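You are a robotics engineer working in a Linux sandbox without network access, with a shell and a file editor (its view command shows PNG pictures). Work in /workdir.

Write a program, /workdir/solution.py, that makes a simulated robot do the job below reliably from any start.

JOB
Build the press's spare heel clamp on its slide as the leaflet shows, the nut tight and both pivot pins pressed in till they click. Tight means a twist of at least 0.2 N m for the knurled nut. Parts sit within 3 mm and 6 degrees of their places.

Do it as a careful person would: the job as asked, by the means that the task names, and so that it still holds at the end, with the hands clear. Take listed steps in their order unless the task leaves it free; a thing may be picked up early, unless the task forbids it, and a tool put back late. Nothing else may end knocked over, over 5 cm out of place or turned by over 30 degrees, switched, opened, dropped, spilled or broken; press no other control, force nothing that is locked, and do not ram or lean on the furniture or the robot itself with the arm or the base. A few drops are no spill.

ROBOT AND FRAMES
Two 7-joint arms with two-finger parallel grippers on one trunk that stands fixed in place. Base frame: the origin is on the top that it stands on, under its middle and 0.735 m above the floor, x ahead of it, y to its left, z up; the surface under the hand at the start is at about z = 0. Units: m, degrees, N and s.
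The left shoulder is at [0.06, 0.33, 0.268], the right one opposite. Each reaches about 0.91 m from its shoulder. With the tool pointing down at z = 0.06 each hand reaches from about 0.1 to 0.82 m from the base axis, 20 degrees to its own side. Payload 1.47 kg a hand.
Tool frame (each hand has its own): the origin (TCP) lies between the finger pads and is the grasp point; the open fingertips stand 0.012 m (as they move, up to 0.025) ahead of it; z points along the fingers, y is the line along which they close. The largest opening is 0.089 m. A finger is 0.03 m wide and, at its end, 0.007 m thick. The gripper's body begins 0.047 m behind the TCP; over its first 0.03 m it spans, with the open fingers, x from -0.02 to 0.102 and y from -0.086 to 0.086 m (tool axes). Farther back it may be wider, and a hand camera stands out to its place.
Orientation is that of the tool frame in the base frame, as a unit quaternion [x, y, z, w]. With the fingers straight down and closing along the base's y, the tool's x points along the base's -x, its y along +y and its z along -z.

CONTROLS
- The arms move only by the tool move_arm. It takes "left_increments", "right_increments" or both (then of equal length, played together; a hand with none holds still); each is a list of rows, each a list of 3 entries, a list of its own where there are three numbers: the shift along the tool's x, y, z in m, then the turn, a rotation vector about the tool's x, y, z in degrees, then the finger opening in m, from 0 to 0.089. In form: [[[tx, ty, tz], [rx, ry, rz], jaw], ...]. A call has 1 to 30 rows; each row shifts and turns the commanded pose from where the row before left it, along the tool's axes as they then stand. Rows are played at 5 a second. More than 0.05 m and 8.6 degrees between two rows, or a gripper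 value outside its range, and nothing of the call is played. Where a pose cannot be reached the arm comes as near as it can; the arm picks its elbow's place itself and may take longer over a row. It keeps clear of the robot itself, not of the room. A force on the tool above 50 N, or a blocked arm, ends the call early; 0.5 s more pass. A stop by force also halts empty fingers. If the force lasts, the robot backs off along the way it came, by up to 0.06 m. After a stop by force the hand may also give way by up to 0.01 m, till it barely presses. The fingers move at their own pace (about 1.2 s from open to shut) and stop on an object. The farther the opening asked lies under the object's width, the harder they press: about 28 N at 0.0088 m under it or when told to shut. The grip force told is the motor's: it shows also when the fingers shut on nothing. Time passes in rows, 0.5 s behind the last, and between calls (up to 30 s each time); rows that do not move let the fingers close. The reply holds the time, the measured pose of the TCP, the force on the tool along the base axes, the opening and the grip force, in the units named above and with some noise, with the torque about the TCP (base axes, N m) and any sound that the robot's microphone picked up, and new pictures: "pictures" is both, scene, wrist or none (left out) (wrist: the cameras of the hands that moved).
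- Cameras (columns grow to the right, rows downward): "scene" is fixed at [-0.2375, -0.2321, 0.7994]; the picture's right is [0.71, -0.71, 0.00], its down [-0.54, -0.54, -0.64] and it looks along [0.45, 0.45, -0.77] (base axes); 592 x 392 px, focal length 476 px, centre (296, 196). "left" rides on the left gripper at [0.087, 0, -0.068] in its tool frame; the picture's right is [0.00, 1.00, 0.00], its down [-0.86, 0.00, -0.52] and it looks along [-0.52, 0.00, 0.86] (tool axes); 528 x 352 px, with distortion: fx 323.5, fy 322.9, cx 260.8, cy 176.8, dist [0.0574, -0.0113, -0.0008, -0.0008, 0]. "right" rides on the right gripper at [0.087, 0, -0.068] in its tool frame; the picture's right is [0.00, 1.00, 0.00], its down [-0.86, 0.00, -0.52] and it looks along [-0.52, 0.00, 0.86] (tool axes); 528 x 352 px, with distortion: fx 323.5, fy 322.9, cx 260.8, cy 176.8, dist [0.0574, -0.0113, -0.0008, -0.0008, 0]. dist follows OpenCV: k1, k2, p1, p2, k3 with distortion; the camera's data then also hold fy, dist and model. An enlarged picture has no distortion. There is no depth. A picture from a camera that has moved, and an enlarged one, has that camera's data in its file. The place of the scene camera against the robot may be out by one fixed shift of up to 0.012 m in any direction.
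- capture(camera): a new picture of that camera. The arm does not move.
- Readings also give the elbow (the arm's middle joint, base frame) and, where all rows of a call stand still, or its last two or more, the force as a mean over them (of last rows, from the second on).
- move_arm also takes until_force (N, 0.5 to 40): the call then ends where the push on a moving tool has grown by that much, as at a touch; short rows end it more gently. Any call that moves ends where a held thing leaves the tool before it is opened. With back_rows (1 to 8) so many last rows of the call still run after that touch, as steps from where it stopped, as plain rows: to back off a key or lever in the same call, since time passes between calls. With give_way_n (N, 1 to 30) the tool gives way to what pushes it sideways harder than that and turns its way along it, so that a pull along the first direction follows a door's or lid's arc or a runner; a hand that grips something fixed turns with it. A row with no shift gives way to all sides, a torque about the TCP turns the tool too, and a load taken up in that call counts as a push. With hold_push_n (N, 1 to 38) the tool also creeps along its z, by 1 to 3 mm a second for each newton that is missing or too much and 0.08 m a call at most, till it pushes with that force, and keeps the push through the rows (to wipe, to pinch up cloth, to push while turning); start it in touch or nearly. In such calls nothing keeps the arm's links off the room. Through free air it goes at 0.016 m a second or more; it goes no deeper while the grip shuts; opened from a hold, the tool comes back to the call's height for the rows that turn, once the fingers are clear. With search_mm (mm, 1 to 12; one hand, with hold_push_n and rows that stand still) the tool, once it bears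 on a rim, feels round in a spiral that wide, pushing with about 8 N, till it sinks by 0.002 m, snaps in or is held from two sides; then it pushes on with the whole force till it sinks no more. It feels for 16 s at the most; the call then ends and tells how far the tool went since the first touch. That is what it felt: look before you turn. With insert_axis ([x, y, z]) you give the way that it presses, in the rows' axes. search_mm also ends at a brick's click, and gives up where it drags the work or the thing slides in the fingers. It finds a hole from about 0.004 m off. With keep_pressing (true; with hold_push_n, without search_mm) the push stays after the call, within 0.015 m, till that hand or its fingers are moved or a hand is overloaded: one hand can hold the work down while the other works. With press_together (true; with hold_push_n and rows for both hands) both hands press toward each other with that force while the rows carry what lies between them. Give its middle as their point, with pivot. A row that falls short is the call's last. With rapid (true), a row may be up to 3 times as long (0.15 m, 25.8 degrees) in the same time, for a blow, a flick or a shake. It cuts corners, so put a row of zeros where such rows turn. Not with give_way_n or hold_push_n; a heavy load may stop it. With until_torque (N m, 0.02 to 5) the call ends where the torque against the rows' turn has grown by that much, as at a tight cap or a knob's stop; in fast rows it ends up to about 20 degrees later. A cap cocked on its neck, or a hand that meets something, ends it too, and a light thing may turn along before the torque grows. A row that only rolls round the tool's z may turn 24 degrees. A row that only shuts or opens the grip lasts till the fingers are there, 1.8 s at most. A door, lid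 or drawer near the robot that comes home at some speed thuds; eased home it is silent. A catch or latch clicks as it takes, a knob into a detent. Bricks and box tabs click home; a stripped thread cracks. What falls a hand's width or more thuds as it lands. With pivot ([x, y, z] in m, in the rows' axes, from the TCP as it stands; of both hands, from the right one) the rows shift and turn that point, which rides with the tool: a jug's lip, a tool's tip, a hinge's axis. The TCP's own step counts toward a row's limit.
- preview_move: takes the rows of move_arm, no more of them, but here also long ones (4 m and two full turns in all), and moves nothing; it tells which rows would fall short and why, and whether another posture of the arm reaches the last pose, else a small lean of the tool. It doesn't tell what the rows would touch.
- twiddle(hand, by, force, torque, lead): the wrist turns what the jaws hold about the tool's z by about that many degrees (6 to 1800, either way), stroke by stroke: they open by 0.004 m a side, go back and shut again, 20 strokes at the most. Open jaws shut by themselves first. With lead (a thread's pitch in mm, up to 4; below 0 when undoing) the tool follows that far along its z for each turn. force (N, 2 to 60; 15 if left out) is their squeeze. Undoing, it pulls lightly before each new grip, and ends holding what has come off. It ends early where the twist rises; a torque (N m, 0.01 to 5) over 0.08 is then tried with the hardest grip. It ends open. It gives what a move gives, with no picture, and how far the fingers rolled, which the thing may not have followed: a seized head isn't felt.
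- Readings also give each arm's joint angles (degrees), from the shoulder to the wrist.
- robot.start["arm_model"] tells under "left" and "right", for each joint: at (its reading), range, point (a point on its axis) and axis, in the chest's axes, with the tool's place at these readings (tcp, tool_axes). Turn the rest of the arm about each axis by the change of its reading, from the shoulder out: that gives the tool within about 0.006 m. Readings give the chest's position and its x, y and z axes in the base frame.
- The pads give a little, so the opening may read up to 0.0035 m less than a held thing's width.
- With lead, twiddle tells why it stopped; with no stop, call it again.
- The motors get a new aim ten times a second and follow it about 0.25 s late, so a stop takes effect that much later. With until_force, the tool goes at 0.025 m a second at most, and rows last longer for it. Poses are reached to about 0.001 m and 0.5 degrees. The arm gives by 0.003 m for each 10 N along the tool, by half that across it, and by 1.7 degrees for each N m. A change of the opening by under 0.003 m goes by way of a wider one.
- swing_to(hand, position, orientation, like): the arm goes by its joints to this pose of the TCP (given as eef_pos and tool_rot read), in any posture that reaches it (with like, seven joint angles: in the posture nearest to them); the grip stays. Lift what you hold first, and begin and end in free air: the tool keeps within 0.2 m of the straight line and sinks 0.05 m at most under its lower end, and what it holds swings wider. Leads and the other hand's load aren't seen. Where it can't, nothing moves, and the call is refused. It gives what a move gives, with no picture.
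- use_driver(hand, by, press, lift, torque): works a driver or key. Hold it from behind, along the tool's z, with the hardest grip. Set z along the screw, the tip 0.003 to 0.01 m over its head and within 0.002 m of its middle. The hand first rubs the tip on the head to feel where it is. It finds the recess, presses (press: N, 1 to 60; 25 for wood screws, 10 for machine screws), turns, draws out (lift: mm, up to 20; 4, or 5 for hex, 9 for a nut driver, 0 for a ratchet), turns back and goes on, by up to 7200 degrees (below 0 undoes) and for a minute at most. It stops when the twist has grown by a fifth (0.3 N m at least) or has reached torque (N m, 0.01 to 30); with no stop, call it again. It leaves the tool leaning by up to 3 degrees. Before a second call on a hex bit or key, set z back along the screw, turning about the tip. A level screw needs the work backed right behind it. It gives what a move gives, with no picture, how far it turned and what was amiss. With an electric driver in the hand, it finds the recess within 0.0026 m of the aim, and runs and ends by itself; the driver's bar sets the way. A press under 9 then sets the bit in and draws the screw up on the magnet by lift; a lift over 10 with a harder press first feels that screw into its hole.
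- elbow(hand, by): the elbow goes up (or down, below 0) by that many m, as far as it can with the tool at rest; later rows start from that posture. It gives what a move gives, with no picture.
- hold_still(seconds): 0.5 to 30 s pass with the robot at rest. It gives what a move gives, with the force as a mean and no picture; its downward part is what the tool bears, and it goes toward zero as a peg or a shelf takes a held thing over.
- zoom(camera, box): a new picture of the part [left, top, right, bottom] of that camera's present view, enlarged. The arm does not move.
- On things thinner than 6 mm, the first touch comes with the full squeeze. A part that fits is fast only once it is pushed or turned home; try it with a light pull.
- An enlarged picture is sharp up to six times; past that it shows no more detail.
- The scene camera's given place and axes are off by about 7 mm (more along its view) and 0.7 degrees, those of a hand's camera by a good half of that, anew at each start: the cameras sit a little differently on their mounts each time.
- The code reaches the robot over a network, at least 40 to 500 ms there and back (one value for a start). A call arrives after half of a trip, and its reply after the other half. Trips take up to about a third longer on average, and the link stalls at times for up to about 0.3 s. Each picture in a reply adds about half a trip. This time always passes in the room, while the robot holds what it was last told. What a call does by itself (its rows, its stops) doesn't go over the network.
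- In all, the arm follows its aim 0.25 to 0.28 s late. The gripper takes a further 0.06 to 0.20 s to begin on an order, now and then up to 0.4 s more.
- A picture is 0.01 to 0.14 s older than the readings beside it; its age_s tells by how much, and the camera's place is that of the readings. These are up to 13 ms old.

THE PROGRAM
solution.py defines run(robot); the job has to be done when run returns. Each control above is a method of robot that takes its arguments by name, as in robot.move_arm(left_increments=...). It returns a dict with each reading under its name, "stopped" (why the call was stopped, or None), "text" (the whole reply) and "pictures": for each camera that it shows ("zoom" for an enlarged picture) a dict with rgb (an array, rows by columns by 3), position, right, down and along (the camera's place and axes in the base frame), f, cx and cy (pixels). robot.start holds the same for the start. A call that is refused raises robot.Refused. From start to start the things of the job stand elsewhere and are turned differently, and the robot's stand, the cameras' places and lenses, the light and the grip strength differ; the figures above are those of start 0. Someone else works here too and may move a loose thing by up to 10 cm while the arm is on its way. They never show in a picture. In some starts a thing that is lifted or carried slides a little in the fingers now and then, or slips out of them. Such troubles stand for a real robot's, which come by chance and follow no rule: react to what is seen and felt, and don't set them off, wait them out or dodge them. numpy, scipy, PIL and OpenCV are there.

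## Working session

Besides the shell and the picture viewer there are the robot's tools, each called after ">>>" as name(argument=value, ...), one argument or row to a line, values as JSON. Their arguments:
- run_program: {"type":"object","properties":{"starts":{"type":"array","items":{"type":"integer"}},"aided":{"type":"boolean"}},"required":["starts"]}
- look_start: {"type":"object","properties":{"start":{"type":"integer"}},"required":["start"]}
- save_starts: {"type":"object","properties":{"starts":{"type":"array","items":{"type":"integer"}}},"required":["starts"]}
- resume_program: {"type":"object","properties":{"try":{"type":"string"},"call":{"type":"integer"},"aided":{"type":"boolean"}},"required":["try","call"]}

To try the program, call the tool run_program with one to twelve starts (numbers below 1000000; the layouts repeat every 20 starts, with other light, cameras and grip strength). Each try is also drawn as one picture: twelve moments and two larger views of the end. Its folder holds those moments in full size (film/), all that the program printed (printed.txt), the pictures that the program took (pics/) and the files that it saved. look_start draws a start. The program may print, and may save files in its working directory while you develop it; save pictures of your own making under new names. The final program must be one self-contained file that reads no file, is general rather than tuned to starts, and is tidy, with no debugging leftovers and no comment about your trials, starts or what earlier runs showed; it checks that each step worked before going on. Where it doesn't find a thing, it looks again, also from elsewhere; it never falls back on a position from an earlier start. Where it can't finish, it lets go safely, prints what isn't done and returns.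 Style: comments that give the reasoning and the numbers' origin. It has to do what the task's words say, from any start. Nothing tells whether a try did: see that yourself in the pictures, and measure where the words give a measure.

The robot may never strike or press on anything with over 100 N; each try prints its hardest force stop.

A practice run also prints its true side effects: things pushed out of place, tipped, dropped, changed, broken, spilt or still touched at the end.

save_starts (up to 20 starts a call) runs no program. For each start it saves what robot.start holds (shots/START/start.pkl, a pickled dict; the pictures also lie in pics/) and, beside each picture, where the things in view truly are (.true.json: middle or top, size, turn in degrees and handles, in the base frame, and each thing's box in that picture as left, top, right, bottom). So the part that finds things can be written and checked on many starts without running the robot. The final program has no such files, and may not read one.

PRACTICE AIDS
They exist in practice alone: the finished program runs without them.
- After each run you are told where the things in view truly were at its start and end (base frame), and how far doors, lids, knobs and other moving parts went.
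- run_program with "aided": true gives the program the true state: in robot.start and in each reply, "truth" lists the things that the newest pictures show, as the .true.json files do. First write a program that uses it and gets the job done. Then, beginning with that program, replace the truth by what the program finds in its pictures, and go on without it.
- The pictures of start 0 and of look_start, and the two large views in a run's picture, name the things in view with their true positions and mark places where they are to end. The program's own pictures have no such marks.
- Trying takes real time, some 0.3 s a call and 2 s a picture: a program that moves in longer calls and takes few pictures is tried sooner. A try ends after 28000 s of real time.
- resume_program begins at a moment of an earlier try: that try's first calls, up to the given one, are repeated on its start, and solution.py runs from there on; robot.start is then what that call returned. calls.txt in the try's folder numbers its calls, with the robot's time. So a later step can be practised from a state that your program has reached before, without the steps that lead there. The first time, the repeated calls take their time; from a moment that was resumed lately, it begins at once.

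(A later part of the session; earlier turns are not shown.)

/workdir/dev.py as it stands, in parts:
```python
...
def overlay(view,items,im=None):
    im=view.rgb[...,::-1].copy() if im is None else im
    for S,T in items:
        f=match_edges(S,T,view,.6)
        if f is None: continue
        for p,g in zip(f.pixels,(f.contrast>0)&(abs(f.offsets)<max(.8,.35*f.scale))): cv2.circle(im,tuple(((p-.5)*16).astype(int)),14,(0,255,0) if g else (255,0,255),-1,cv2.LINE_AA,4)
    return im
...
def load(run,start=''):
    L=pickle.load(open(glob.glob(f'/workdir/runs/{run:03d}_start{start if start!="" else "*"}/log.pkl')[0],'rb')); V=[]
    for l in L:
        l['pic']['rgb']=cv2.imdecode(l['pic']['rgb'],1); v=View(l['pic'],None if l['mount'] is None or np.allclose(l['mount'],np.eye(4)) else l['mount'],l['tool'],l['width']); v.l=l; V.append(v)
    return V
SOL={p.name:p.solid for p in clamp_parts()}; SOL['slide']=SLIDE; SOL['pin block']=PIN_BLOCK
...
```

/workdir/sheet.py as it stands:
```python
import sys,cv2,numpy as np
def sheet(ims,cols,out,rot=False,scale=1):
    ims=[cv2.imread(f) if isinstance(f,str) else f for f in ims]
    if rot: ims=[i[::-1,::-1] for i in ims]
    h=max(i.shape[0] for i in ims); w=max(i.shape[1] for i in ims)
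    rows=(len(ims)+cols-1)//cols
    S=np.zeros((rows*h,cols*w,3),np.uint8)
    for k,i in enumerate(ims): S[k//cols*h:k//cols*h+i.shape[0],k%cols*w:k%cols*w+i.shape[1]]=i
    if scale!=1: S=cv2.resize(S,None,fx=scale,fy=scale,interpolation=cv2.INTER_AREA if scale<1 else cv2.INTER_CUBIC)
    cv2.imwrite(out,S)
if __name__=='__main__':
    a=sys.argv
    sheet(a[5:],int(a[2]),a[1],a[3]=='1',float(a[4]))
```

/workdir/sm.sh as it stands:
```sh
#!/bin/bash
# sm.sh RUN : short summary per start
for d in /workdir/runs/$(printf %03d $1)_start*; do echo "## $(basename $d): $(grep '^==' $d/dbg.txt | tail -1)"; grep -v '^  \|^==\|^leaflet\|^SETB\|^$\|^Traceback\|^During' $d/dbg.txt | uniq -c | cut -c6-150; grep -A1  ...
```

>>> run_program(
  starts=[2,3,5,6,8,9,10,11,16,17,18,19],
)

```text
start 2: the program ran to its end; ended at 4190 s after 879 calls; force stops 0; side effects: none; picture: runs/028_start2/film.png
truly, at the start (base frame, m): height ring middle [0.234, -0.01, 0.006], turned -161.0 degrees; last pin middle [0.138, -0.091, 0.038], turned 161.0 degrees; heel band middle [0.215, 0.52, 0.018], turned -102.0 degrees; clamp arm middle [0.261, 0.326, 0.014], turned -91.0 degrees; clamp arm middle [0.314, 0.397, 0.014], turned -85.0 degrees; tie bar middle [0.385, -0.007, 0.005], turned -93.0 degrees; knurled nut middle [0.325, -0.041, 0.009], turned 144.0 degrees; pivot pin middle [0.155, -0.042, 0.024], turned 161.0 degrees; pivot pin middle [0.12, -0.14, 0.024], turned 161.0 degrees; heel clamp leaflet middle [0.545, 0.192, 0.133], turned -88.0 degrees; cedar heel block middle [0.292, -0.206, 0.025], turned 4.0 degrees; pin block middle [0.138, -0.091, 0.014], turned -109.0 degrees
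truly, at the end (base frame, m): height ring middle [0.22, 0.134, 0.024], turned -166.0 degrees; last pin middle [0.22, 0.135, 0.04], turned 133.0 degrees; heel band middle [0.243, 0.137, 0.036], turned -92.0 degrees; clamp arm middle [0.261, 0.326, 0.014], turned -91.0 degrees; clamp arm middle [0.314, 0.397, 0.014], turned -85.0 degrees; tie bar middle [0.385, -0.007, 0.005], turned -93.0 degrees; knurled nut middle [0.291, 0.135, 0.037], turned -19.0 degrees; pivot pin middle [0.155, -0.042, 0.024], turned 161.0 degrees; pivot pin middle [0.12, -0.14, 0.024], turned 161.0 degrees; heel clamp leaflet middle [0.545, 0.192, 0.133], turned -88.0 degrees; shoe tree leaflet middle [0.519, -0.42, 0.133], turned -90.0 degrees; cedar toe block middle [0.298, -0.499, 0.026], turned -168.0 degrees; cedar side wing middle [0.194, -0.522, 0.024], turned -43.0 degrees; brass tube middle [0.214, -0.34, 0.018], turned 180.0 degrees; tube rest middle [0.195, -0.34, 0.009], turned -90.0 degrees; brass tube middle [0.174, -0.34, 0.018], turned 180.0 degrees

start 3: the program ran to its end; ended at 532 s after 264 calls; force stops 0; side effects: none; picture: runs/028_start3/film.png
truly, at the start (base frame, m): height ring middle [0.23, -0.014, 0.006], turned -144.0 degrees; last pin middle [0.128, 0.004, 0.038], turned -155.0 degrees; heel band middle [0.321, 0.497, 0.018], turned -71.0 degrees; clamp arm middle [0.244, 0.323, 0.014], turned -92.0 degrees; clamp arm middle [0.272, 0.392, 0.014], turned -92.0 degrees; tie bar middle [0.356, -0.074, 0.005], turned -94.0 degrees; knurled nut middle [0.285, -0.112, 0.009], turned 166.0 degrees; pivot pin middle [0.106, 0.051, 0.024], turned -155.0 degrees; pivot pin middle [0.15, -0.043, 0.024], turned -155.0 degrees;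 heel clamp leaflet middle [0.514, 0.16, 0.133], turned -89.0 degrees; pin block middle [0.128, 0.004, 0.014], turned -65.0 degrees; cedar heel block middle [0.292, -0.206, 0.025], turned 4.0 degrees
truly, at the end (base frame, m): height ring middle [0.22, 0.135, 0.024], turned -147.0 degrees; last pin middle [0.22, 0.135, 0.04], turned -157.0 degrees; heel band middle [0.243, 0.136, 0.036], turned -90.0 degrees; clamp arm middle [0.258, 0.198, 0.032], turned -90.0 degrees; clamp arm middle [0.258, 0.072, 0.032], turned -89.0 degrees; tie bar middle [0.328, 0.135, 0.035], turned -90.0 degrees; knurled nut middle [0.291, 0.135, 0.037], turned -155.0 degrees; pivot pin middle [0.24, 0.203, 0.026], turned 81.0 degrees; pivot pin middle [0.24, 0.067, 0.026], turned -148.0 degrees; heel clamp leaflet middle [0.514, 0.16, 0.133], turned -89.0 degrees; shoe tree leaflet middle [0.519, -0.42, 0.133], turned -90.0 degrees; cedar toe block middle [0.298, -0.499, 0.026], turned -168.0 degrees; cedar side wing middle [0.194, -0.522, 0.024], turned -43.0 degrees; brass tube middle [0.214, -0.34, 0.018], turned 180.0 degrees; tube rest middle [0.195, -0.34, 0.009], turned -90.0 degrees; brass tube middle [0.174, -0.34, 0.018], turned 180.0 degrees

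start 5: the program ran to its end; ended at 582 s after 286 calls; force stops 0; side effects: none; picture: runs/028_start5/film.png
truly, at the start (base frame, m): height ring middle [0.242, -0.045, 0.006], turned -159.0 degrees; last pin middle [0.122, -0.061, 0.038], turned 175.0 degrees; heel band middle [0.268, 0.478, 0.018], turned -100.0 degrees; clamp arm middle [0.324, 0.311, 0.014], turned -92.0 degrees; clamp arm middle [0.223, 0.382, 0.014], turned -85.0 degrees; tie bar middle [0.392, 0.039, 0.005], turned -89.0 degrees; knurled nut middle [0.305, -0.119, 0.009], turned 147.0 degrees; pivot pin middle [0.127, -0.009, 0.024], turned 175.0 degrees; pivot pin middle [0.117, -0.113, 0.024], turned 175.0 degrees; heel clamp leaflet middle [0.559, 0.065, 0.133], turned -98.0 degrees
truly, at the end (base frame, m): height ring middle [0.221, 0.135, 0.024], turned -151.0 degrees; last pin middle [0.22, 0.135, 0.04], turned -168.0 degrees; heel band middle [0.242, 0.135, 0.036], turned -89.0 degrees; clamp arm middle [0.259, 0.198, 0.032], turned -89.0 degrees; clamp arm middle [0.259, 0.073, 0.032], turned -89.0 degrees; tie bar middle [0.329, 0.137, 0.035], turned -90.0 degrees; knurled nut middle [0.291, 0.135, 0.037], turned 178.0 degrees; pivot pin middle [0.24, 0.203, 0.026], turned 131.0 degrees; pivot pin middle [0.24, 0.067, 0.026], turned 175.0 degrees; shoe tree leaflet middle [0.519, -0.42, 0.133], turned -90.0 degrees; heel clamp leaflet middle [0.559, 0.065, 0.133], turned -98.0 degrees; cedar toe block middle [0.298, -0.499, 0.026], turned -168.0 degrees; cedar side wing middle [0.194, -0.522, 0.024], turned -43.0 degrees; brass tube middle [0.214, -0.34, 0.018], turned 180.0 degrees; tube rest middle [0.195, -0.34, 0.009], turned -90.0 degrees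; brass tube middle [0.174, -0.34, 0.018], turned 180.0 degrees

start 6: the program ran to its end; ended at 1140 s after 517 calls; force stops 0; side effects: none; picture: runs/028_start6/film.png
truly, at the start (base frame, m): height ring middle [0.243, -0.513, 0.006], turned 176.0 degrees; last pin middle [0.09, -0.537, 0.038], turned 161.0 degrees; heel band middle [0.159, 0.009, 0.018], turned -114.0 degrees; clamp arm middle [0.152, -0.194, 0.014], turned -85.0 degrees; clamp arm middle [0.177, -0.1, 0.014], turned -89.0 degrees; tie bar middle [0.344, -0.572, 0.005], turned -73.0 degrees; knurled nut middle [0.186, -0.555, 0.009], turned -170.0 degrees; pivot pin middle [0.107, -0.488, 0.024], turned 161.0 degrees; pivot pin middle [0.073, -0.586, 0.024], turned 161.0 degrees; brass tube middle [0.174, -0.84, 0.018], turned 180.0 degrees; brass tube middle [0.214, -0.84, 0.018], turned 180.0 degrees; tube rest middle [0.195, -0.84, 0.009], turned -90.0 degrees; pin block middle [0.09, -0.537, 0.014], turned -109.0 degrees; cedar heel block middle [0.292, -0.706, 0.025], turned 4.0 degrees; heel clamp leaflet middle [0.539, -0.356, 0.133], turned -98.0 degrees; cedar side wing middle [0.194, -1.021, 0.024], turned -43.0 degrees
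truly, at the end (base frame, m): height ring middle [0.22, -0.364, 0.024], turned -144.0 degrees; last pin middle [0.22, -0.365, 0.04], turned -144.0 degrees; heel band middle [0.243, -0.365, 0.036], turned -90.0 degrees; clamp arm middle [0.258, -0.302, 0.032], turned -89.0 degrees; clamp arm middle [0.259, -0.427, 0.032], turned -89.0 degrees; tie bar middle [0.329, -0.362, 0.035], turned -90.0 degrees; knurled nut middle [0.291, -0.365, 0.037], turned -139.0 degrees; pivot pin middle [0.24, -0.297, 0.026], turned -145.0 degrees; pivot pin middle [0.24, -0.433, 0.026], turned 161.0 degrees; brass tube middle [0.174, -0.84, 0.018], turned 180.0 degrees; pin block middle [0.09, -0.537, 0.014], turned -109.0 degrees; tube rest middle [0.195, -0.84, 0.009], turned -90.0 degrees; brass tube middle [0.214, -0.84, 0.018], turned 180.0 degrees; cedar heel block middle [0.292, -0.706, 0.025], turned 4.0 degrees

start 8: the program ran to its end; ended at 552 s after 279 calls; force stops 0; side effects: none; picture: runs/028_start8/film.png
truly, at the start (base frame, m): height ring middle [0.279, -0.502, 0.006], turned 178.0 degrees; last pin middle [0.134, -0.566, 0.038], turned -160.0 degrees; heel band middle [0.17, -0.015, 0.018], turned -97.0 degrees; clamp arm middle [0.291, -0.218, 0.014], turned -104.0 degrees; clamp arm middle [0.173, -0.112, 0.014], turned -81.0 degrees; tie bar middle [0.368, -0.537, 0.005], turned -105.0 degrees; knurled nut middle [0.294, -0.603, 0.009], turned -159.0 degrees; pivot pin middle [0.117, -0.517, 0.024], turned -160.0 degrees; pivot pin middle [0.152, -0.615, 0.024], turned -160.0 degrees; brass tube middle [0.174, -0.84, 0.018], turned 180.0 degrees; brass tube middle [0.214, -0.84, 0.018], turned 180.0 degrees; pin block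 middle [0.134, -0.566, 0.014], turned -70.0 degrees; tube rest middle [0.195, -0.84, 0.009], turned -90.0 degrees; heel clamp leaflet middle [0.529, -0.313, 0.133], turned -87.0 degrees; cedar heel block middle [0.292, -0.706, 0.025], turned 4.0 degrees; cedar side wing middle [0.194, -1.021, 0.024], turned -43.0 degrees
truly, at the end (base frame, m): height ring middle [0.219, -0.365, 0.024], turned -133.0 degrees; last pin middle [0.22, -0.365, 0.04], turned -110.0 degrees; heel band middle [0.243, -0.364, 0.036], turned -90.0 degrees; clamp arm middle [0.259, -0.303, 0.032], turned -90.0 degrees; clamp arm middle [0.259, -0.428, 0.032], turned -90.0 degrees; tie bar middle [0.329, -0.365, 0.035], turned -90.0 degrees; knurled nut middle [0.291, -0.365, 0.037], turned -134.0 degrees; pivot pin middle [0.24, -0.297, 0.026], turned -154.0 degrees; pivot pin middle [0.24, -0.433, 0.026], turned -154.0 degrees; brass tube middle [0.174, -0.84, 0.018], turned 180.0 degrees; pin block middle [0.134, -0.566, 0.014], turned -71.0 degrees; tube rest middle [0.195, -0.84, 0.009], turned -90.0 degrees; brass tube middle [0.214, -0.84, 0.018], turned 180.0 degrees; cedar heel block middle [0.292, -0.706, 0.025], turned 4.0 degrees

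start 9: the program ran to its end; ended at 870 s after 427 calls; force stops 0; side effects: none; picture: runs/028_start9/film.png
truly, at the start (base frame, m): height ring middle [0.275, -0.062, 0.006], turned 180.0 degrees; last pin middle [0.108, -0.104, 0.038], turned -156.0 degrees; heel band middle [0.297, 0.437, 0.018], turned -96.0 degrees; clamp arm middle [0.124, 0.223, 0.014], turned -75.0 degrees; clamp arm middle [0.315, 0.331, 0.014], turned -77.0 degrees; tie bar middle [0.38, -0.065, 0.005], turned -99.0 degrees; knurled nut middle [0.277, -0.125, 0.009], turned 162.0 degrees; pivot pin middle [0.087, -0.057, 0.024], turned -156.0 degrees; pivot pin middle [0.129, -0.152, 0.024], turned -156.0 degrees; heel clamp leaflet middle [0.56, -0.006, 0.133], turned -79.0 degrees; cedar heel block middle [0.292, -0.256, 0.025], turned 4.0 degrees; pin block middle [0.108, -0.104, 0.014], turned -66.0 degrees
truly, at the end (base frame, m): height ring middle [0.22, 0.086, 0.024], turned 179.0 degrees; last pin middle [0.22, 0.085, 0.04], turned -161.0 degrees; heel band middle [0.244, 0.085, 0.036], turned -90.0 degrees; clamp arm middle [0.259, 0.148, 0.032], turned -89.0 degrees; clamp arm middle [0.258, 0.022, 0.032], turned -90.0 degrees; tie bar middle [0.329, 0.086, 0.035], turned -90.0 degrees; knurled nut middle [0.291, 0.085, 0.037], turned -151.0 degrees; pivot pin middle [0.24, 0.017, 0.026], turned -169.0 degrees; pivot pin middle [0.24, 0.153, 0.026], turned 105.0 degrees; shoe tree leaflet middle [0.519, -0.47, 0.133], turned -90.0 degrees; cedar toe block middle [0.298, -0.549, 0.026], turned -168.0 degrees; brass tube middle [0.214, -0.39, 0.018], turned 180.0 degrees; tube rest middle [0.195, -0.39, 0.009], turned -90.0 degrees; brass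 tube middle [0.174, -0.39, 0.018], turned 180.0 degrees; cedar heel block middle [0.292, -0.256, 0.025], turned 4.0 degrees

start 10: the program ran to its end; ended at 547 s after 252 calls; force stops 0; side effects: none; picture: runs/028_start10/film.png
truly, at the start (base frame, m): height ring middle [0.247, -0.011, 0.006], turned 161.0 degrees; last pin middle [0.128, -0.008, 0.038], turned -157.0 degrees; heel band middle [0.337, 0.518, 0.018], turned -80.0 degrees; clamp arm middle [0.281, 0.309, 0.014], turned -103.0 degrees; clamp arm middle [0.302, 0.398, 0.014], turned -85.0 degrees; tie bar middle [0.319, -0.069, 0.005], turned -85.0 degrees; knurled nut middle [0.268, -0.074, 0.009], turned -163.0 degrees; pivot pin middle [0.107, 0.04, 0.024], turned -157.0 degrees; pivot pin middle [0.148, -0.056, 0.024], turned -157.0 degrees; heel clamp leaflet middle [0.563, 0.094, 0.133], turned -72.0 degrees; cedar heel block middle [0.292, -0.206, 0.025], turned 4.0 degrees; pin block middle [0.128, -0.008, 0.014], turned -67.0 degrees
truly, at the end (base frame, m): height ring middle [0.221, 0.134, 0.024], turned 161.0 degrees; last pin middle [0.22, 0.135, 0.04], turned -160.0 degrees; heel band middle [0.242, 0.136, 0.036], turned -91.0 degrees; clamp arm middle [0.259, 0.198, 0.032], turned -90.0 degrees; clamp arm middle [0.259, 0.072, 0.032], turned -90.0 degrees; tie bar middle [0.328, 0.136, 0.035], turned -90.0 degrees; knurled nut middle [0.291, 0.135, 0.037], turned -106.0 degrees; pivot pin middle [0.24, 0.203, 0.026], turned -151.0 degrees; shoe tree leaflet middle [0.519, -0.42, 0.133], turned -90.0 degrees; heel clamp leaflet middle [0.563, 0.094, 0.133], turned -72.0 degrees; cedar toe block middle [0.298, -0.499, 0.026], turned -168.0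 degrees; cedar side wing middle [0.194, -0.522, 0.024], turned -43.0 degrees; brass tube middle [0.214, -0.34, 0.018], turned 180.0 degrees; tube rest middle [0.195, -0.34, 0.009], turned -90.0 degrees; brass tube middle [0.174, -0.34, 0.018], turned 180.0 degrees

start 11: the program ran to its end; ended at 701 s after 437 calls; force stops 0; side effects: none; picture: runs/028_start11/film.png
truly, at the start (base frame, m): height ring middle [0.212, -0.537, 0.006], turned 163.0 degrees; last pin middle [0.125, -0.495, 0.038], turned -158.0 degrees; heel band middle [0.14, -0.038, 0.018], turned -84.0 degrees; clamp arm middle [0.155, -0.218, 0.014], turned -79.0 degrees; clamp arm middle [0.308, -0.144, 0.014], turned -88.0 degrees; tie bar middle [0.361, -0.574, 0.005], turned -114.0 degrees; knurled nut middle [0.267, -0.572, 0.009], turned 162.0 degrees; pivot pin middle [0.106, -0.447, 0.024], turned -158.0 degrees; pivot pin middle [0.145, -0.543, 0.024], turned -158.0 degrees; brass tube middle [0.174, -0.84, 0.018], turned 180.0 degrees; heel clamp leaflet middle [0.552, -0.257, 0.133], turned -76.0 degrees; brass tube middle [0.214, -0.84, 0.018], turned 180.0 degrees; tube rest middle [0.195, -0.84, 0.009], turned -90.0 degrees; cedar heel block middle [0.292, -0.706, 0.025], turned 4.0 degrees; pin block middle [0.125, -0.495, 0.014], turned -68.0 degrees; cedar side wing middle [0.194, -1.022, 0.024], turned -43.0 degrees
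truly, at the end (base frame, m): height ring middle [0.22, -0.365, 0.024], turned -124.0 degrees; last pin middle [0.22, -0.366, 0.04], turned -110.0 degrees; heel band middle [0.243, -0.364, 0.036], turned -90.0 degrees; clamp arm middle [0.259, -0.303, 0.032], turned -90.0 degrees; clamp arm middle [0.258, -0.428, 0.032], turned -90.0 degrees; tie bar middle [0.329, -0.365, 0.035], turned -90.0 degrees; knurled nut middle [0.291, -0.365, 0.037], turned -165.0 degrees; pivot pin middle [0.24, -0.297, 0.027], turned -29.0 degrees; pivot pin middle [0.24, -0.433, 0.026], turned -155.0 degrees; brass tube middle [0.174, -0.84, 0.018], turned 180.0 degrees; tube rest middle [0.195, -0.84, 0.009], turned -90.0 degrees; brass tube middle [0.214, -0.84, 0.018], turned 180.0 degrees; pin block middle [0.125, -0.494, 0.014], turned -68.0 degrees; cedar heel block middle [0.292, -0.706, 0.025], turned 4.0 degrees

start 16: the program ran to its end; ended at 737 s after 341 calls; force stops 0; side effects: none; picture: runs/028_start16/film.png
truly, at the start (base frame, m): height ring middle [0.272, -0.038, 0.006], turned 155.0 degrees; last pin middle [0.174, -0.082, 0.038], turned 171.0 degrees; heel band middle [0.179, 0.491, 0.018], turned -94.0 degrees; clamp arm middle [0.264, 0.29, 0.014], turned -96.0 degrees; clamp arm middle [0.226, 0.39, 0.014], turned -100.0 degrees; tie bar middle [0.389, -0.064, 0.005], turned -105.0 degrees; knurled nut middle [0.244, -0.117, 0.009], turned 151.0 degrees; pivot pin middle [0.182, -0.031, 0.024], turned 171.0 degrees; pivot pin middle [0.166, -0.133, 0.024], turned 171.0 degrees; heel clamp leaflet middle [0.571, 0.099, 0.133], turned -98.0 degrees; cedar heel block middle [0.292, -0.206, 0.025], turned 4.0 degrees
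truly, at the end (base frame, m): height ring middle [0.22, 0.135, 0.024], turned 149.0 degrees; last pin middle [0.22, 0.135, 0.04], turned 179.0 degrees; heel band middle [0.243, 0.135, 0.036], turned -90.0 degrees; clamp arm middle [0.259, 0.197, 0.032], turned -90.0 degrees; clamp arm middle [0.259, 0.072, 0.032], turned -90.0 degrees; tie bar middle [0.328, 0.134, 0.035], turned -90.0 degrees; knurled nut middle [0.291, 0.135, 0.037], turned -159.0 degrees; pivot pin middle [0.24, 0.203, 0.026], turned 162.0 degrees; pivot pin middle [0.24, 0.067, 0.026], turned -166.0 degrees; shoe tree leaflet middle [0.519, -0.42, 0.133], turned -90.0 degrees; heel clamp leaflet middle [0.571, 0.099, 0.133], turned -98.0 degrees; cedar toe block middle [0.298, -0.499, 0.026], turned -168.0 degrees; cedar side wing middle [0.194, -0.522, 0.024], turned -43.0 degrees; brass tube middle [0.214, -0.34, 0.018], turned 180.0 degrees; tube rest middle [0.195, -0.34, 0.009], turned -90.0 degrees; brass tube middle [0.174, -0.34, 0.018], turned 180.0 degrees

start 17: the program ran to its end; ended at 531 s after 219 calls; force stops 0; side effects: none; picture: runs/028_start17/film.png
truly, at the start (base frame, m): height ring middle [0.267, -0.515, 0.006], turned 179.0 degrees; last pin middle [0.155, -0.596, 0.038], turned 151.0 degrees; heel band middle [0.15, -0.015, 0.018], turned -87.0 degrees; clamp arm middle [0.157, -0.216, 0.014], turned -96.0 degrees; clamp arm middle [0.142, -0.13, 0.014], turned -101.0 degrees; tie bar middle [0.319, -0.561, 0.005], turned -92.0 degrees; knurled nut middle [0.259, -0.583, 0.009], turned -160.0 degrees; pivot pin middle [0.181, -0.551, 0.024], turned 151.0 degrees; pivot pin middle [0.13, -0.642, 0.024], turned 151.0 degrees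; brass tube middle [0.174, -0.84, 0.018], turned 180.0 degrees; pin block middle [0.155, -0.596, 0.014], turned -119.0 degrees; brass tube middle [0.214, -0.84, 0.018], turned 180.0 degrees; tube rest middle [0.195, -0.84, 0.009], turned -90.0 degrees; cedar heel block middle [0.292, -0.706, 0.025], turned 4.0 degrees; heel clamp leaflet middle [0.477, -0.469, 0.133], turned -99.0 degrees; cedar side wing middle [0.194, -1.022, 0.024], turned -43.0 degrees
truly, at the end (base frame, m): height ring middle [0.22, -0.365, 0.024], turned -114.0 degrees; last pin middle [0.219, -0.365, 0.04], turned -164.0 degrees; heel band middle [0.243, -0.365, 0.036], turned -90.0 degrees; clamp arm middle [0.256, -0.318, 0.032], turned -106.0 degrees; clamp arm middle [0.244, -0.367, 0.068], turned -165.0 degrees; tie bar middle [0.319, -0.561, 0.005], turned -92.0 degrees; knurled nut middle [0.291, -0.365, 0.037], turned -132.0 degrees; pivot pin middle [0.181, -0.551, 0.024], turned 151.0 degrees; pivot pin middle [0.13, -0.642, 0.024], turned 151.0 degrees; brass tube middle [0.174, -0.84, 0.018], turned 180.0 degrees; pin block middle [0.155, -0.596, 0.014], turned -119.0 degrees; tube rest middle [0.195, -0.84, 0.009], turned -90.0 degrees; brass tube middle [0.214, -0.84, 0.018], turned 180.0 degrees; cedar heel block middle [0.292, -0.706, 0.025], turned 4.0 degrees

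start 18: the program ran to its end; ended at 639 s after 271 calls; force stops 0; side effects: none; picture: runs/028_start18/film.png
truly, at the start (base frame, m): height ring middle [0.225, -0.027, 0.006], turned -180.0 degrees; last pin middle [0.113, 0.049, 0.038], turned -154.0 degrees; heel band middle [0.325, 0.487, 0.018], turned -102.0 degrees; clamp arm middle [0.296, 0.313, 0.014], turned -88.0 degrees; clamp arm middle [0.214, 0.386, 0.014], turned -92.0 degrees; tie bar middle [0.317, -0.073, 0.005], turned -95.0 degrees; knurled nut middle [0.141, -0.072, 0.009], turned 161.0 degrees; pivot pin middle [0.09, 0.096, 0.024], turned -154.0 degrees; pivot pin middle [0.136, 0.002, 0.024], turned -154.0 degrees; heel clamp leaflet middle [0.536, 0.213, 0.133], turned -85.0 degrees; cedar heel block middle [0.292, -0.206, 0.025], turned 4.0 degrees; pin block middle [0.113, 0.049, 0.014], turned -64.0 degrees
truly, at the end (base frame, m): height ring middle [0.22, 0.134, 0.024], turned 170.0 degrees; last pin middle [0.22, 0.135, 0.04], turned -120.0 degrees; heel band middle [0.244, 0.135, 0.036], turned -91.0 degrees; clamp arm middle [0.258, 0.198, 0.032], turned -90.0 degrees; clamp arm middle [0.258, 0.072, 0.032], turned -90.0 degrees; tie bar middle [0.327, 0.134, 0.035], turned -90.0 degrees; knurled nut middle [0.291, 0.135, 0.037], turned -148.0 degrees; pivot pin middle [0.24, 0.067, 0.026], turned -150.0 degrees; pivot pin middle [0.24, 0.203, 0.026], turned 133.0 degrees; heel clamp leaflet middle [0.536, 0.213, 0.133], turned -85.0 degrees; shoe tree leaflet middle [0.519, -0.42, 0.133], turned -90.0 degrees; cedar toe block middle [0.298, -0.499, 0.026], turned -168.0 degrees; cedar side wing middle [0.194, -0.522, 0.024], turned -43.0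 degrees; brass tube middle [0.214, -0.34, 0.018], turned 180.0 degrees; tube rest middle [0.195, -0.34, 0.009], turned -90.0 degrees; brass tube middle [0.174, -0.34, 0.018], turned 180.0 degrees

start 19: the program ran to its end; ended at 619 s after 300 calls; force stops 0; side effects: none; picture: runs/028_start19/film.png
truly, at the start (base frame, m): height ring middle [0.405, -0.271, 0.006], turned -135.0 degrees; last pin middle [0.406, -0.378, 0.038], turned -130.0 degrees; heel band middle [0.066, 0.161, 0.018], turned -58.0 degrees; clamp arm middle [0.141, -0.103, 0.014], turned -37.0 degrees; clamp arm middle [0.17, 0.035, 0.014], turned -40.0 degrees; tie bar middle [0.496, -0.252, 0.005], turned -48.0 degrees; knurled nut middle [0.458, -0.338, 0.009], turned -156.0 degrees; pivot pin middle [0.366, -0.344, 0.024], turned -130.0 degrees; pivot pin middle [0.445, -0.412, 0.024], turned -130.0 degrees; heel clamp leaflet middle [0.57, -0.01, 0.133], turned -60.0 degrees; pin block middle [0.406, -0.378, 0.014], turned -40.0 degrees; brass tube middle [0.576, -0.541, 0.018], turned -135.0 degrees; brass tube middle [0.604, -0.513, 0.018], turned -135.0 degrees; cedar heel block middle [0.564, -0.363, 0.025], turned 49.0 degrees; tube rest middle [0.591, -0.527, 0.009], turned -45.0 degrees
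truly, at the end (base frame, m): height ring middle [0.272, -0.173, 0.024], turned -126.0 degrees; last pin middle [0.273, -0.173, 0.04], turned -126.0 degrees; heel band middle [0.288, -0.157, 0.036], turned -45.0 degrees; clamp arm middle [0.255, -0.102, 0.032], turned -45.0 degrees; clamp arm middle [0.344, -0.19, 0.032], turned -45.0 degrees; tie bar middle [0.349, -0.096, 0.035], turned -45.0 degrees; knurled nut middle [0.322, -0.123, 0.037], turned -150.0 degrees; pivot pin middle [0.238, -0.111, 0.026], turned -30.0 degrees; pivot pin middle [0.334, -0.207, 0.026], turned -143.0 degrees; heel clamp leaflet middle [0.57, -0.01, 0.133], turned -60.0 degrees
```

```bash
cd /workdir; ls -d runs/027* | head -3; ./sm.sh 28 2>&1; grep -c leant runs/028*/trace.txt | grep -v ':0'; grep "left the tool$" runs/028*/dbg.txt | cut -c1-140
```

```text
## 028_start10: == end 531.7
 1 The heel clamp is built.
## 028_start11: == end 685.5
 1 height ring: the fingers did not shut on it
 1 height ring: it slipped out of the fingers
 1 red arm: there is no free way to its seat
 1 The heel clamp is built.
## 028_start16: == end 719.6
 1 height ring: it slipped out of the fingers
 1 tie bar: the fingers met something on the way to it
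 1 tie bar: it slipped out of the fingers
 1 The heel clamp is built.
## 028_start17: == green arm 405.8
 1 green arm: it slipped out of the fingers
 1 Stopped: the green arm was not found.
 1 Not done: green arm, red arm's pivot pin, green arm's pivot pin, tie bar.
## 028_start18: == end 620.5
 1 height ring: the fingers did not shut on it
 1 The heel clamp is built.
## 028_start19: == end 603.0
 1 heel band: there is no free way to its seat
 1 The heel clamp is built.
## 028_start2: == knurled nut 160.4
 1 knurled nut: it slipped out of the fingers
 8 knurled nut: it does not run down and get tight
 1 Stopped: the knurled nut could not be fitted.
 1 Not done: knurled nut, red arm, green arm, red arm's pivot pin, green arm's pivot pin, tie bar.
## 028_start3: == end 520.5
 1 The heel clamp is built.
## 028_start5: == end 569.2
 1 green arm: it is not where it was
 1 The heel clamp is built.
## 028_start6: == end 1119.3
 2 red arm: there is no free way to its seat
 1 red arm: it does not lie in the fingers as it should
 1 red arm: the right hand did not get to its goal 
 1 red arm: there is no free way to its seat
 1 The heel clamp is built.
## 028_start8: == end 537.6
 1 red arm: there is no free way to its seat
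 1 The heel clamp is built.
## 028_start9: == end 851.4
 3 red arm: the left hand did not get to its goal 
 1 red arm: it lies awkwardly and is first laid where it can be taken better
 1 The heel clamp is built.
runs/028_start11/dbg.txt:  SOUND 60 86.1 play<try_travel<bring [ 237.8 -498.8  102.2] stopped in row 11 (right hand): the held thing left th
runs/028_start16/dbg.txt:  SOUND 41 72.9 play<try_travel<bring [250.9  60.7  98.9] stopped in row 10 (left hand): the held thing left the to
runs/028_start16/dbg.txt:  SOUND 298 677.8 play<try_travel<bring [385.1 -81.5  96.7] stopped in row 7 (left hand): the held thing left the t
runs/028_start17/dbg.txt:  SOUND 160 424.3 play<try_travel<bring [ 288.8 -435.3   65.5] stopped in row 25 (right hand): the held thing left 
runs/028_start17/dbg.txt:  SOUND 161 425.3 play<grip<put_on [ 288.8 -435.2   65.5] stopped in row 1 (right hand): the held thing left the to
runs/028_start2/dbg.txt:  SOUND 96 181.1 play<try_travel<bring [313.1  56.3  99.7] stopped in row 10 (left hand): the held thing left the tols: cannot access 'runs/027*': No such file or directory
```

```bash
cd /workdir && grep -A45 "^== knurled" runs/028_start2/dbg.txt | cut -c1-170 | tail -32; grep "tighten" runs/028_start2/trace.txt | grep "until_torque\|holds_twist" | cut -c1-330 | head -8
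```

```text
  held first 0.63
  held 23 0.74 [-0.8 -0.5  3.8] [ 0.2 -2.9  0.5] 27.4
  down [-0.5 -0.7 11.9] [ 0.6  1.  -1. ]
  search [ 0.6  0.7 -4.3] [-1.7 -0.4  0.9] : [0.0001, 0.0012, -0.0011] | stopped in row 3 (left hand): it sank and bears again, or is held from two sides
  check 24 knurled nut 0.65 (0.5,0.4,-5.0,0.0)
  choose left 0.15 0.15 True [array([-40., 302.,  57.,  40.,   0.,   0.])]
  tight False 416.4 None 36.0 [-0.6 -0.6 -0.7]
  tight False 454.7 None 36.0 [ 0.2 -0.1  0.4]
  tight False 492.6 None 36.0 [ 1.  -0.8  0.2]
  tight False 531.2 None 36.0 [-0.5  0.4 -0. ]
  tight False 569.3 None 36.0 [ 0.1 -0.3  0.9]
  tight False 606.8 None 36.0 [-0.3  0.6  0.9]
  tight False 645.1 None 36.0 [-0.1 -0.1 -0.1]
  tight False 682.7 None 36.0 [ 1.1 -0.  -0.6]
  tight False 721.3 None 36.0 [0.2 0.3 0.2]
  check 25 knurled nut 0.69 (0.1,0.6,-4.1,0.0)
knurled nut: it does not run down and get tight
SETBACK 728.6 [291.2 135.5  56. ]
  choose left 0.15 0.15 True [array([-40., 302.,  57.,  40.,   0.,   0.])]
  tight False 910.0 None 36.0 [-0.4  0.2  0.3]
  tight False 948.4 None 36.0 [ 0.2  0.1 -0. ]
  tight False 986.7 None 36.0 [ 0.4 -0.3 -0.5]
  tight False 1024.0 None 36.0 [ 0.  -0.5 -0.2]
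  tight False 1062.8 None 36.0 [-0.4 -0.  -0. ]
  tight False 1101.6 None 36.0 [-0.3 -0.5  0.2]
  tight False 1140.4 None 36.0 [ 0.2 -0.   0.3]
  tight False 1178.3 None 36.0 [0.7 0.3 0.2]
  tight False 1216.0 None 36.0 [0.4 0.1 0.6]
  check 26 knurled nut 0.74 (0.2,0.6,-3.5,0.0)
knurled nut: it does not run down and get tight
SETBACK 1223.2 [291.2 135.5  56. ]
  choose left 0.15 0.15 True [array([-40., 302.,  57.,  40.,   0.,   0.])]
147 t405.8 l play<tighten<fit_part {'until_torque': 0.4} p[291.2 134.4  57.5] F[3.4, 2.2, 3.0] M[0.04, 0.0, 0.03] w27.0 q[ 27 -12  14 163   6  29  18] 
150 t416.4 l holds_twist<tighten<fit_part {'by': 36, 'force': 40, 'torque': 0.23, 'lead': 1.25} p[290.  134.5  56.2] F[-0.4, -0.2, 0.9] M[-0.01, 0.0, 0.02] w41.7 q[ 27 -12  15 163   6  29  18] fingers rolled: 36.0 | strokes: 1
155 t444.4 l play<tighten<fit_part {'until_torque': 0.4} p[290.6 135.   57. ] F[0.1, 0.3, 0.1] M[0.02, -0.02, -0.03] w27.6 q[ 25 -12  16 163   7  29  17] 
158 t454.7 l holds_twist<tighten<fit_part {'by': 36, 'force': 40, 'torque': 0.23, 'lead': 1.25} p[290.8 135.   57.3] F[0.1, 0.2, -0.1] M[-0.01, -0.02, -0.01] w41.6 q[ 25 -12  17 163   8  29  17] fingers rolled: 36.0 | strokes: 1
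163 t481.7 l play<tighten<fit_part {'until_torque': 0.4} p[291.3 134.9  56.8] F[0.1, -0.3, 1.0] M[0.03, -0.04, -0.02] w28.1 q[ 24 -12  18 162   7  29  17] 
166 t492.6 l holds_twist<tighten<fit_part {'by': 36, 'force': 40, 'torque': 0.23, 'lead': 1.25} p[291.6 134.3  57.1] F[-0.1, 1.1, -0.1] M[-0.03, 0.0, -0.04] w41.1 q[ 24 -12  18 162   8  30  17] fingers rolled: 36.0 | strokes: 1
171 t520.6 l play<tighten<fit_part {'until_torque': 0.4} p[290.5 135.5  57.1] F[-0.1, -0.6, 0.3] M[0.03, 0.0, 0.01] w27.6 q[ 23 -12  19 162   8  30  16] 
174 t531.2 l holds_twist<tighten<fit_part {'by': 36, 'force': 40, 'torque': 0.23, 'lead': 1.25} p[290.1 135.5  56.9] F[0.0, -0.2, 0.5] M[0.0, -0.01, -0.02] w41.3 q[ 23 -12  19 163   8  29  16] fingers rolled: 36.0 | strokes: 1
```

```bash
cd /workdir && grep -A22 "^== red arm " runs/028_start17/dbg.txt | cut -c1-200; awk '$1>=148 && $1<=163' runs/028_start17/trace.txt | cut -c1-220
```

```text
== red arm 378.9
  STATE 4
  choose right 4.74 4.74 True [array([ 43., 163.,  30., -53.,  16.,  12.]), array([  8., 223.,  48., -12.,   4.,  20.])]
  sight 22 red arm 0.86 (139.8,-208.6,0.0,-5.7)
  grip 389.7 23.6 23.4 miss [-0.7  0.6  0.7] [-0.4  1.1 -0.2]
  held 23 0.91 [ 0.4 -0.3 -0.1] [0.1 0.2 0. ] 23.6
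  down [0.1 0.4 0.1] [ 0.6 -0.3 -1.8]
  check 24 red arm 0.92 (-0.3,0.2,-0.0,0.3)
== green arm 405.8
  STATE 5
  choose right 3.56 3.56 True [array([ 60., 219.,  27., -67.,   0.,   0.]), array([-24., 251.,  45.,  27.,   0.,   0.])]
  sight 25 green arm 0.84 (123.3,-131.7,0.0,-10.9)
  grip 415.9 22.3 23.0 miss [ 0.1 -0.9  0. ] [ 0.  -0.6 -0.3]
  SOUND 160 424.3 play<try_travel<bring [ 288.8 -435.3   65.5] stopped in row 25 (right hand): the held thing left the tool
  SOUND 161 425.3 play<grip<put_on [ 288.8 -435.2   65.5] stopped in row 1 (right hand): the held thing left the tool
green arm: it slipped out of the fingers
SETBACK 425.3 [ 288.8 -435.2   65.5]
  examine 26 green arm 0.1 (240.0,-433.3,18.0,-0.0) (241.1,-434.7,47.6,-0.7,tilt12)
  STATE 6
  cands 28 [(0.46, '(186.8,-352.3,0.0,-74.6)'), (0.45, '(198.4,-393.0,0.0,110.4)')]
  examine 29 green arm 0.3 (186.8,-352.3,0.0,-74.6) (212.7,-359.5,20.5,-71.9,tilt15)
  STATE 7
  cands 31 [(0.47, '(229.8,-344.4,0.0,-74.9)'), (0.31, '(236.3,-365.2,-0.0,108.6)')]
148 t404.1 r play<line<let_go  p[ 285.8 -299.7   66.4] F[0.1, -1.0, 0.4] M[-0.01, 0.04, 0.0] w30.9 q[  4 -13   1 159   4  54   6] 
149 t405.8 r play<line<let_go  p[ 303.7 -300.6  113.7] F[-0.2, 0.0, 0.1] M[0.0, 0.0, -0.04] w30.9 q[  4 -17   1 153   3  64   6] 
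150 zoom r look<_look2<check 24
151 preview_move r reaches<can_visit<choose 25
152 preview_move r reaches<try_travel<<genexpr> 25
153 t409.9 r play<try_travel<<genexpr>  p[ 171.7 -142.2   97.1] F[-0.3, -0.7, 0.0] M[-0.01, -0.01, 0.02] w35.9 q[ 36 -47  30 174  28  52  47] 
154 zoom r look<_look2<approach 25
155 t411.9 r play<line<pick  p[ 172.9 -137.6   62.5] F[0.6, -0.4, -0.7] M[0.01, -0.02, 0.03] w35.9 q[ 36 -37  34 176  31  40  46] 
156 t414.5 r play<line<pick {'until_force': 6} p[ 173.4 -137.    27.3] F[-0.2, -0.6, -0.1] M[0.01, 0.0, 0.02] w35.9 q[ 37 -23  33 177  30  25  48] 
157 t415.9 r play<grip<pick  p[ 173.2 -137.3   27.3] F[0.0, -0.6, -0.3] M[0.01, 0.08, 0.05] w22.3 q[ 37 -23  33 177  30  25  48] 
158 t417.4 r play<line<rise  p[ 173.7 -137.1   39.7] F[-1.1, 1.8, -3.5] M[-0.04, -0.09, 0.07] w22.3 q[ 38 -28  33 177  30  30  48] 
159 preview_move r reaches<try_travel<bring 26
160 t424.3 r play<try_travel<bring  p[ 288.8 -435.3   65.5] F[-0.4, 0.4, -0.6] M[0.01, -0.01, 0.02] w0.1 q[ -8 -26 -21 171 -16  35 -17] stopped in row 25 (right hand): the held thing left the tool
161 t425.3 r play<grip<put_on  p[ 288.8 -435.2   65.5] F[-0.1, 0.1, 0.3] M[0.02, 0.01, 0.02] w0.1 q[ -8 -26 -21 171 -16  35 -17] stopped in row 1 (right hand): the held thing left the tool
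162 preview_move r reaches<try_travel<look_at 26
163 t430.1 r play<try_travel<look_at  p[ 252.  -465.9  168.9] F[-0.5, -0.3, -0.4] M[-0.01, -0.01, 0.03] w0.1 q[   7  -50  -59  153  -14   74 -109] 
```

```bash
cd /workdir && grep -A14 "^== knurled" runs/028_start2/dbg.txt | cut -c1-170; cat > t.py <<'P'
from dev import *
ims=[]
V=load(28,2)
for k in (20,21,23,24): v=V[k]; ims.append(overlay(v,[(SOL[n],T) for n,T in v.l['items'][:1]]))
V=load(28,17)
for k in (25,27,28,29,30): v=V[k]; ims.append(overlay(v,[(SOL[n],T) for n,T in v.l['items'][:1]]))
sheet(ims,3,'pics/a.png')
P
python3 t.py
```

```text
== knurled nut 160.4
  STATE 3
  choose left 1.33 1.33 True [array([-54., 460.,  29.,  12.,   0.,   0.]), array([-40., 302.,  57.,  40.,   0.,   0.])]
  sight 18 knurled nut 0.98 (324.9,-40.5,0.0,-16.9)
  grip 176.2 27.2 27.9 miss [-1.3 -0.4 -0.9] [0.1 1.4 0. ]
  SOUND 96 181.1 play<try_travel<bring [313.1  56.3  99.7] stopped in row 10 (left hand): the held thing left the tool
knurled nut: it slipped out of the fingers
SETBACK 182.2 [313.2  55.3  99.9]
  cands 19 [(0.72, '(286.2,-26.6,0.0,1.3)'), (0.7, '(276.3,-28.6,13.6,-166.0,tilt90)'), (0.64, '(295.5,-20.2,13.6,33.8,tilt90)')]
  examine 20 knurled nut 0.71 (286.2,-26.6,0.0,1.3) (286.6,-27.8,-3.9,-0.9,tilt8)
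  STATE 4
  choose left 1.53 1.53 True [array([-58., 420.,  30.,  12.,   3.,  -7.]), array([-40., 302.,  57.,  40.,   0.,   0.])]
  sight 22 knurled nut 0.73 (286.9,-27.9,0.0,2.9)
  grip 212.7 27.4 27.9 miss [ 0.3 -0.6  0.4] [0. 0. 0.]
  held first 0.63
```

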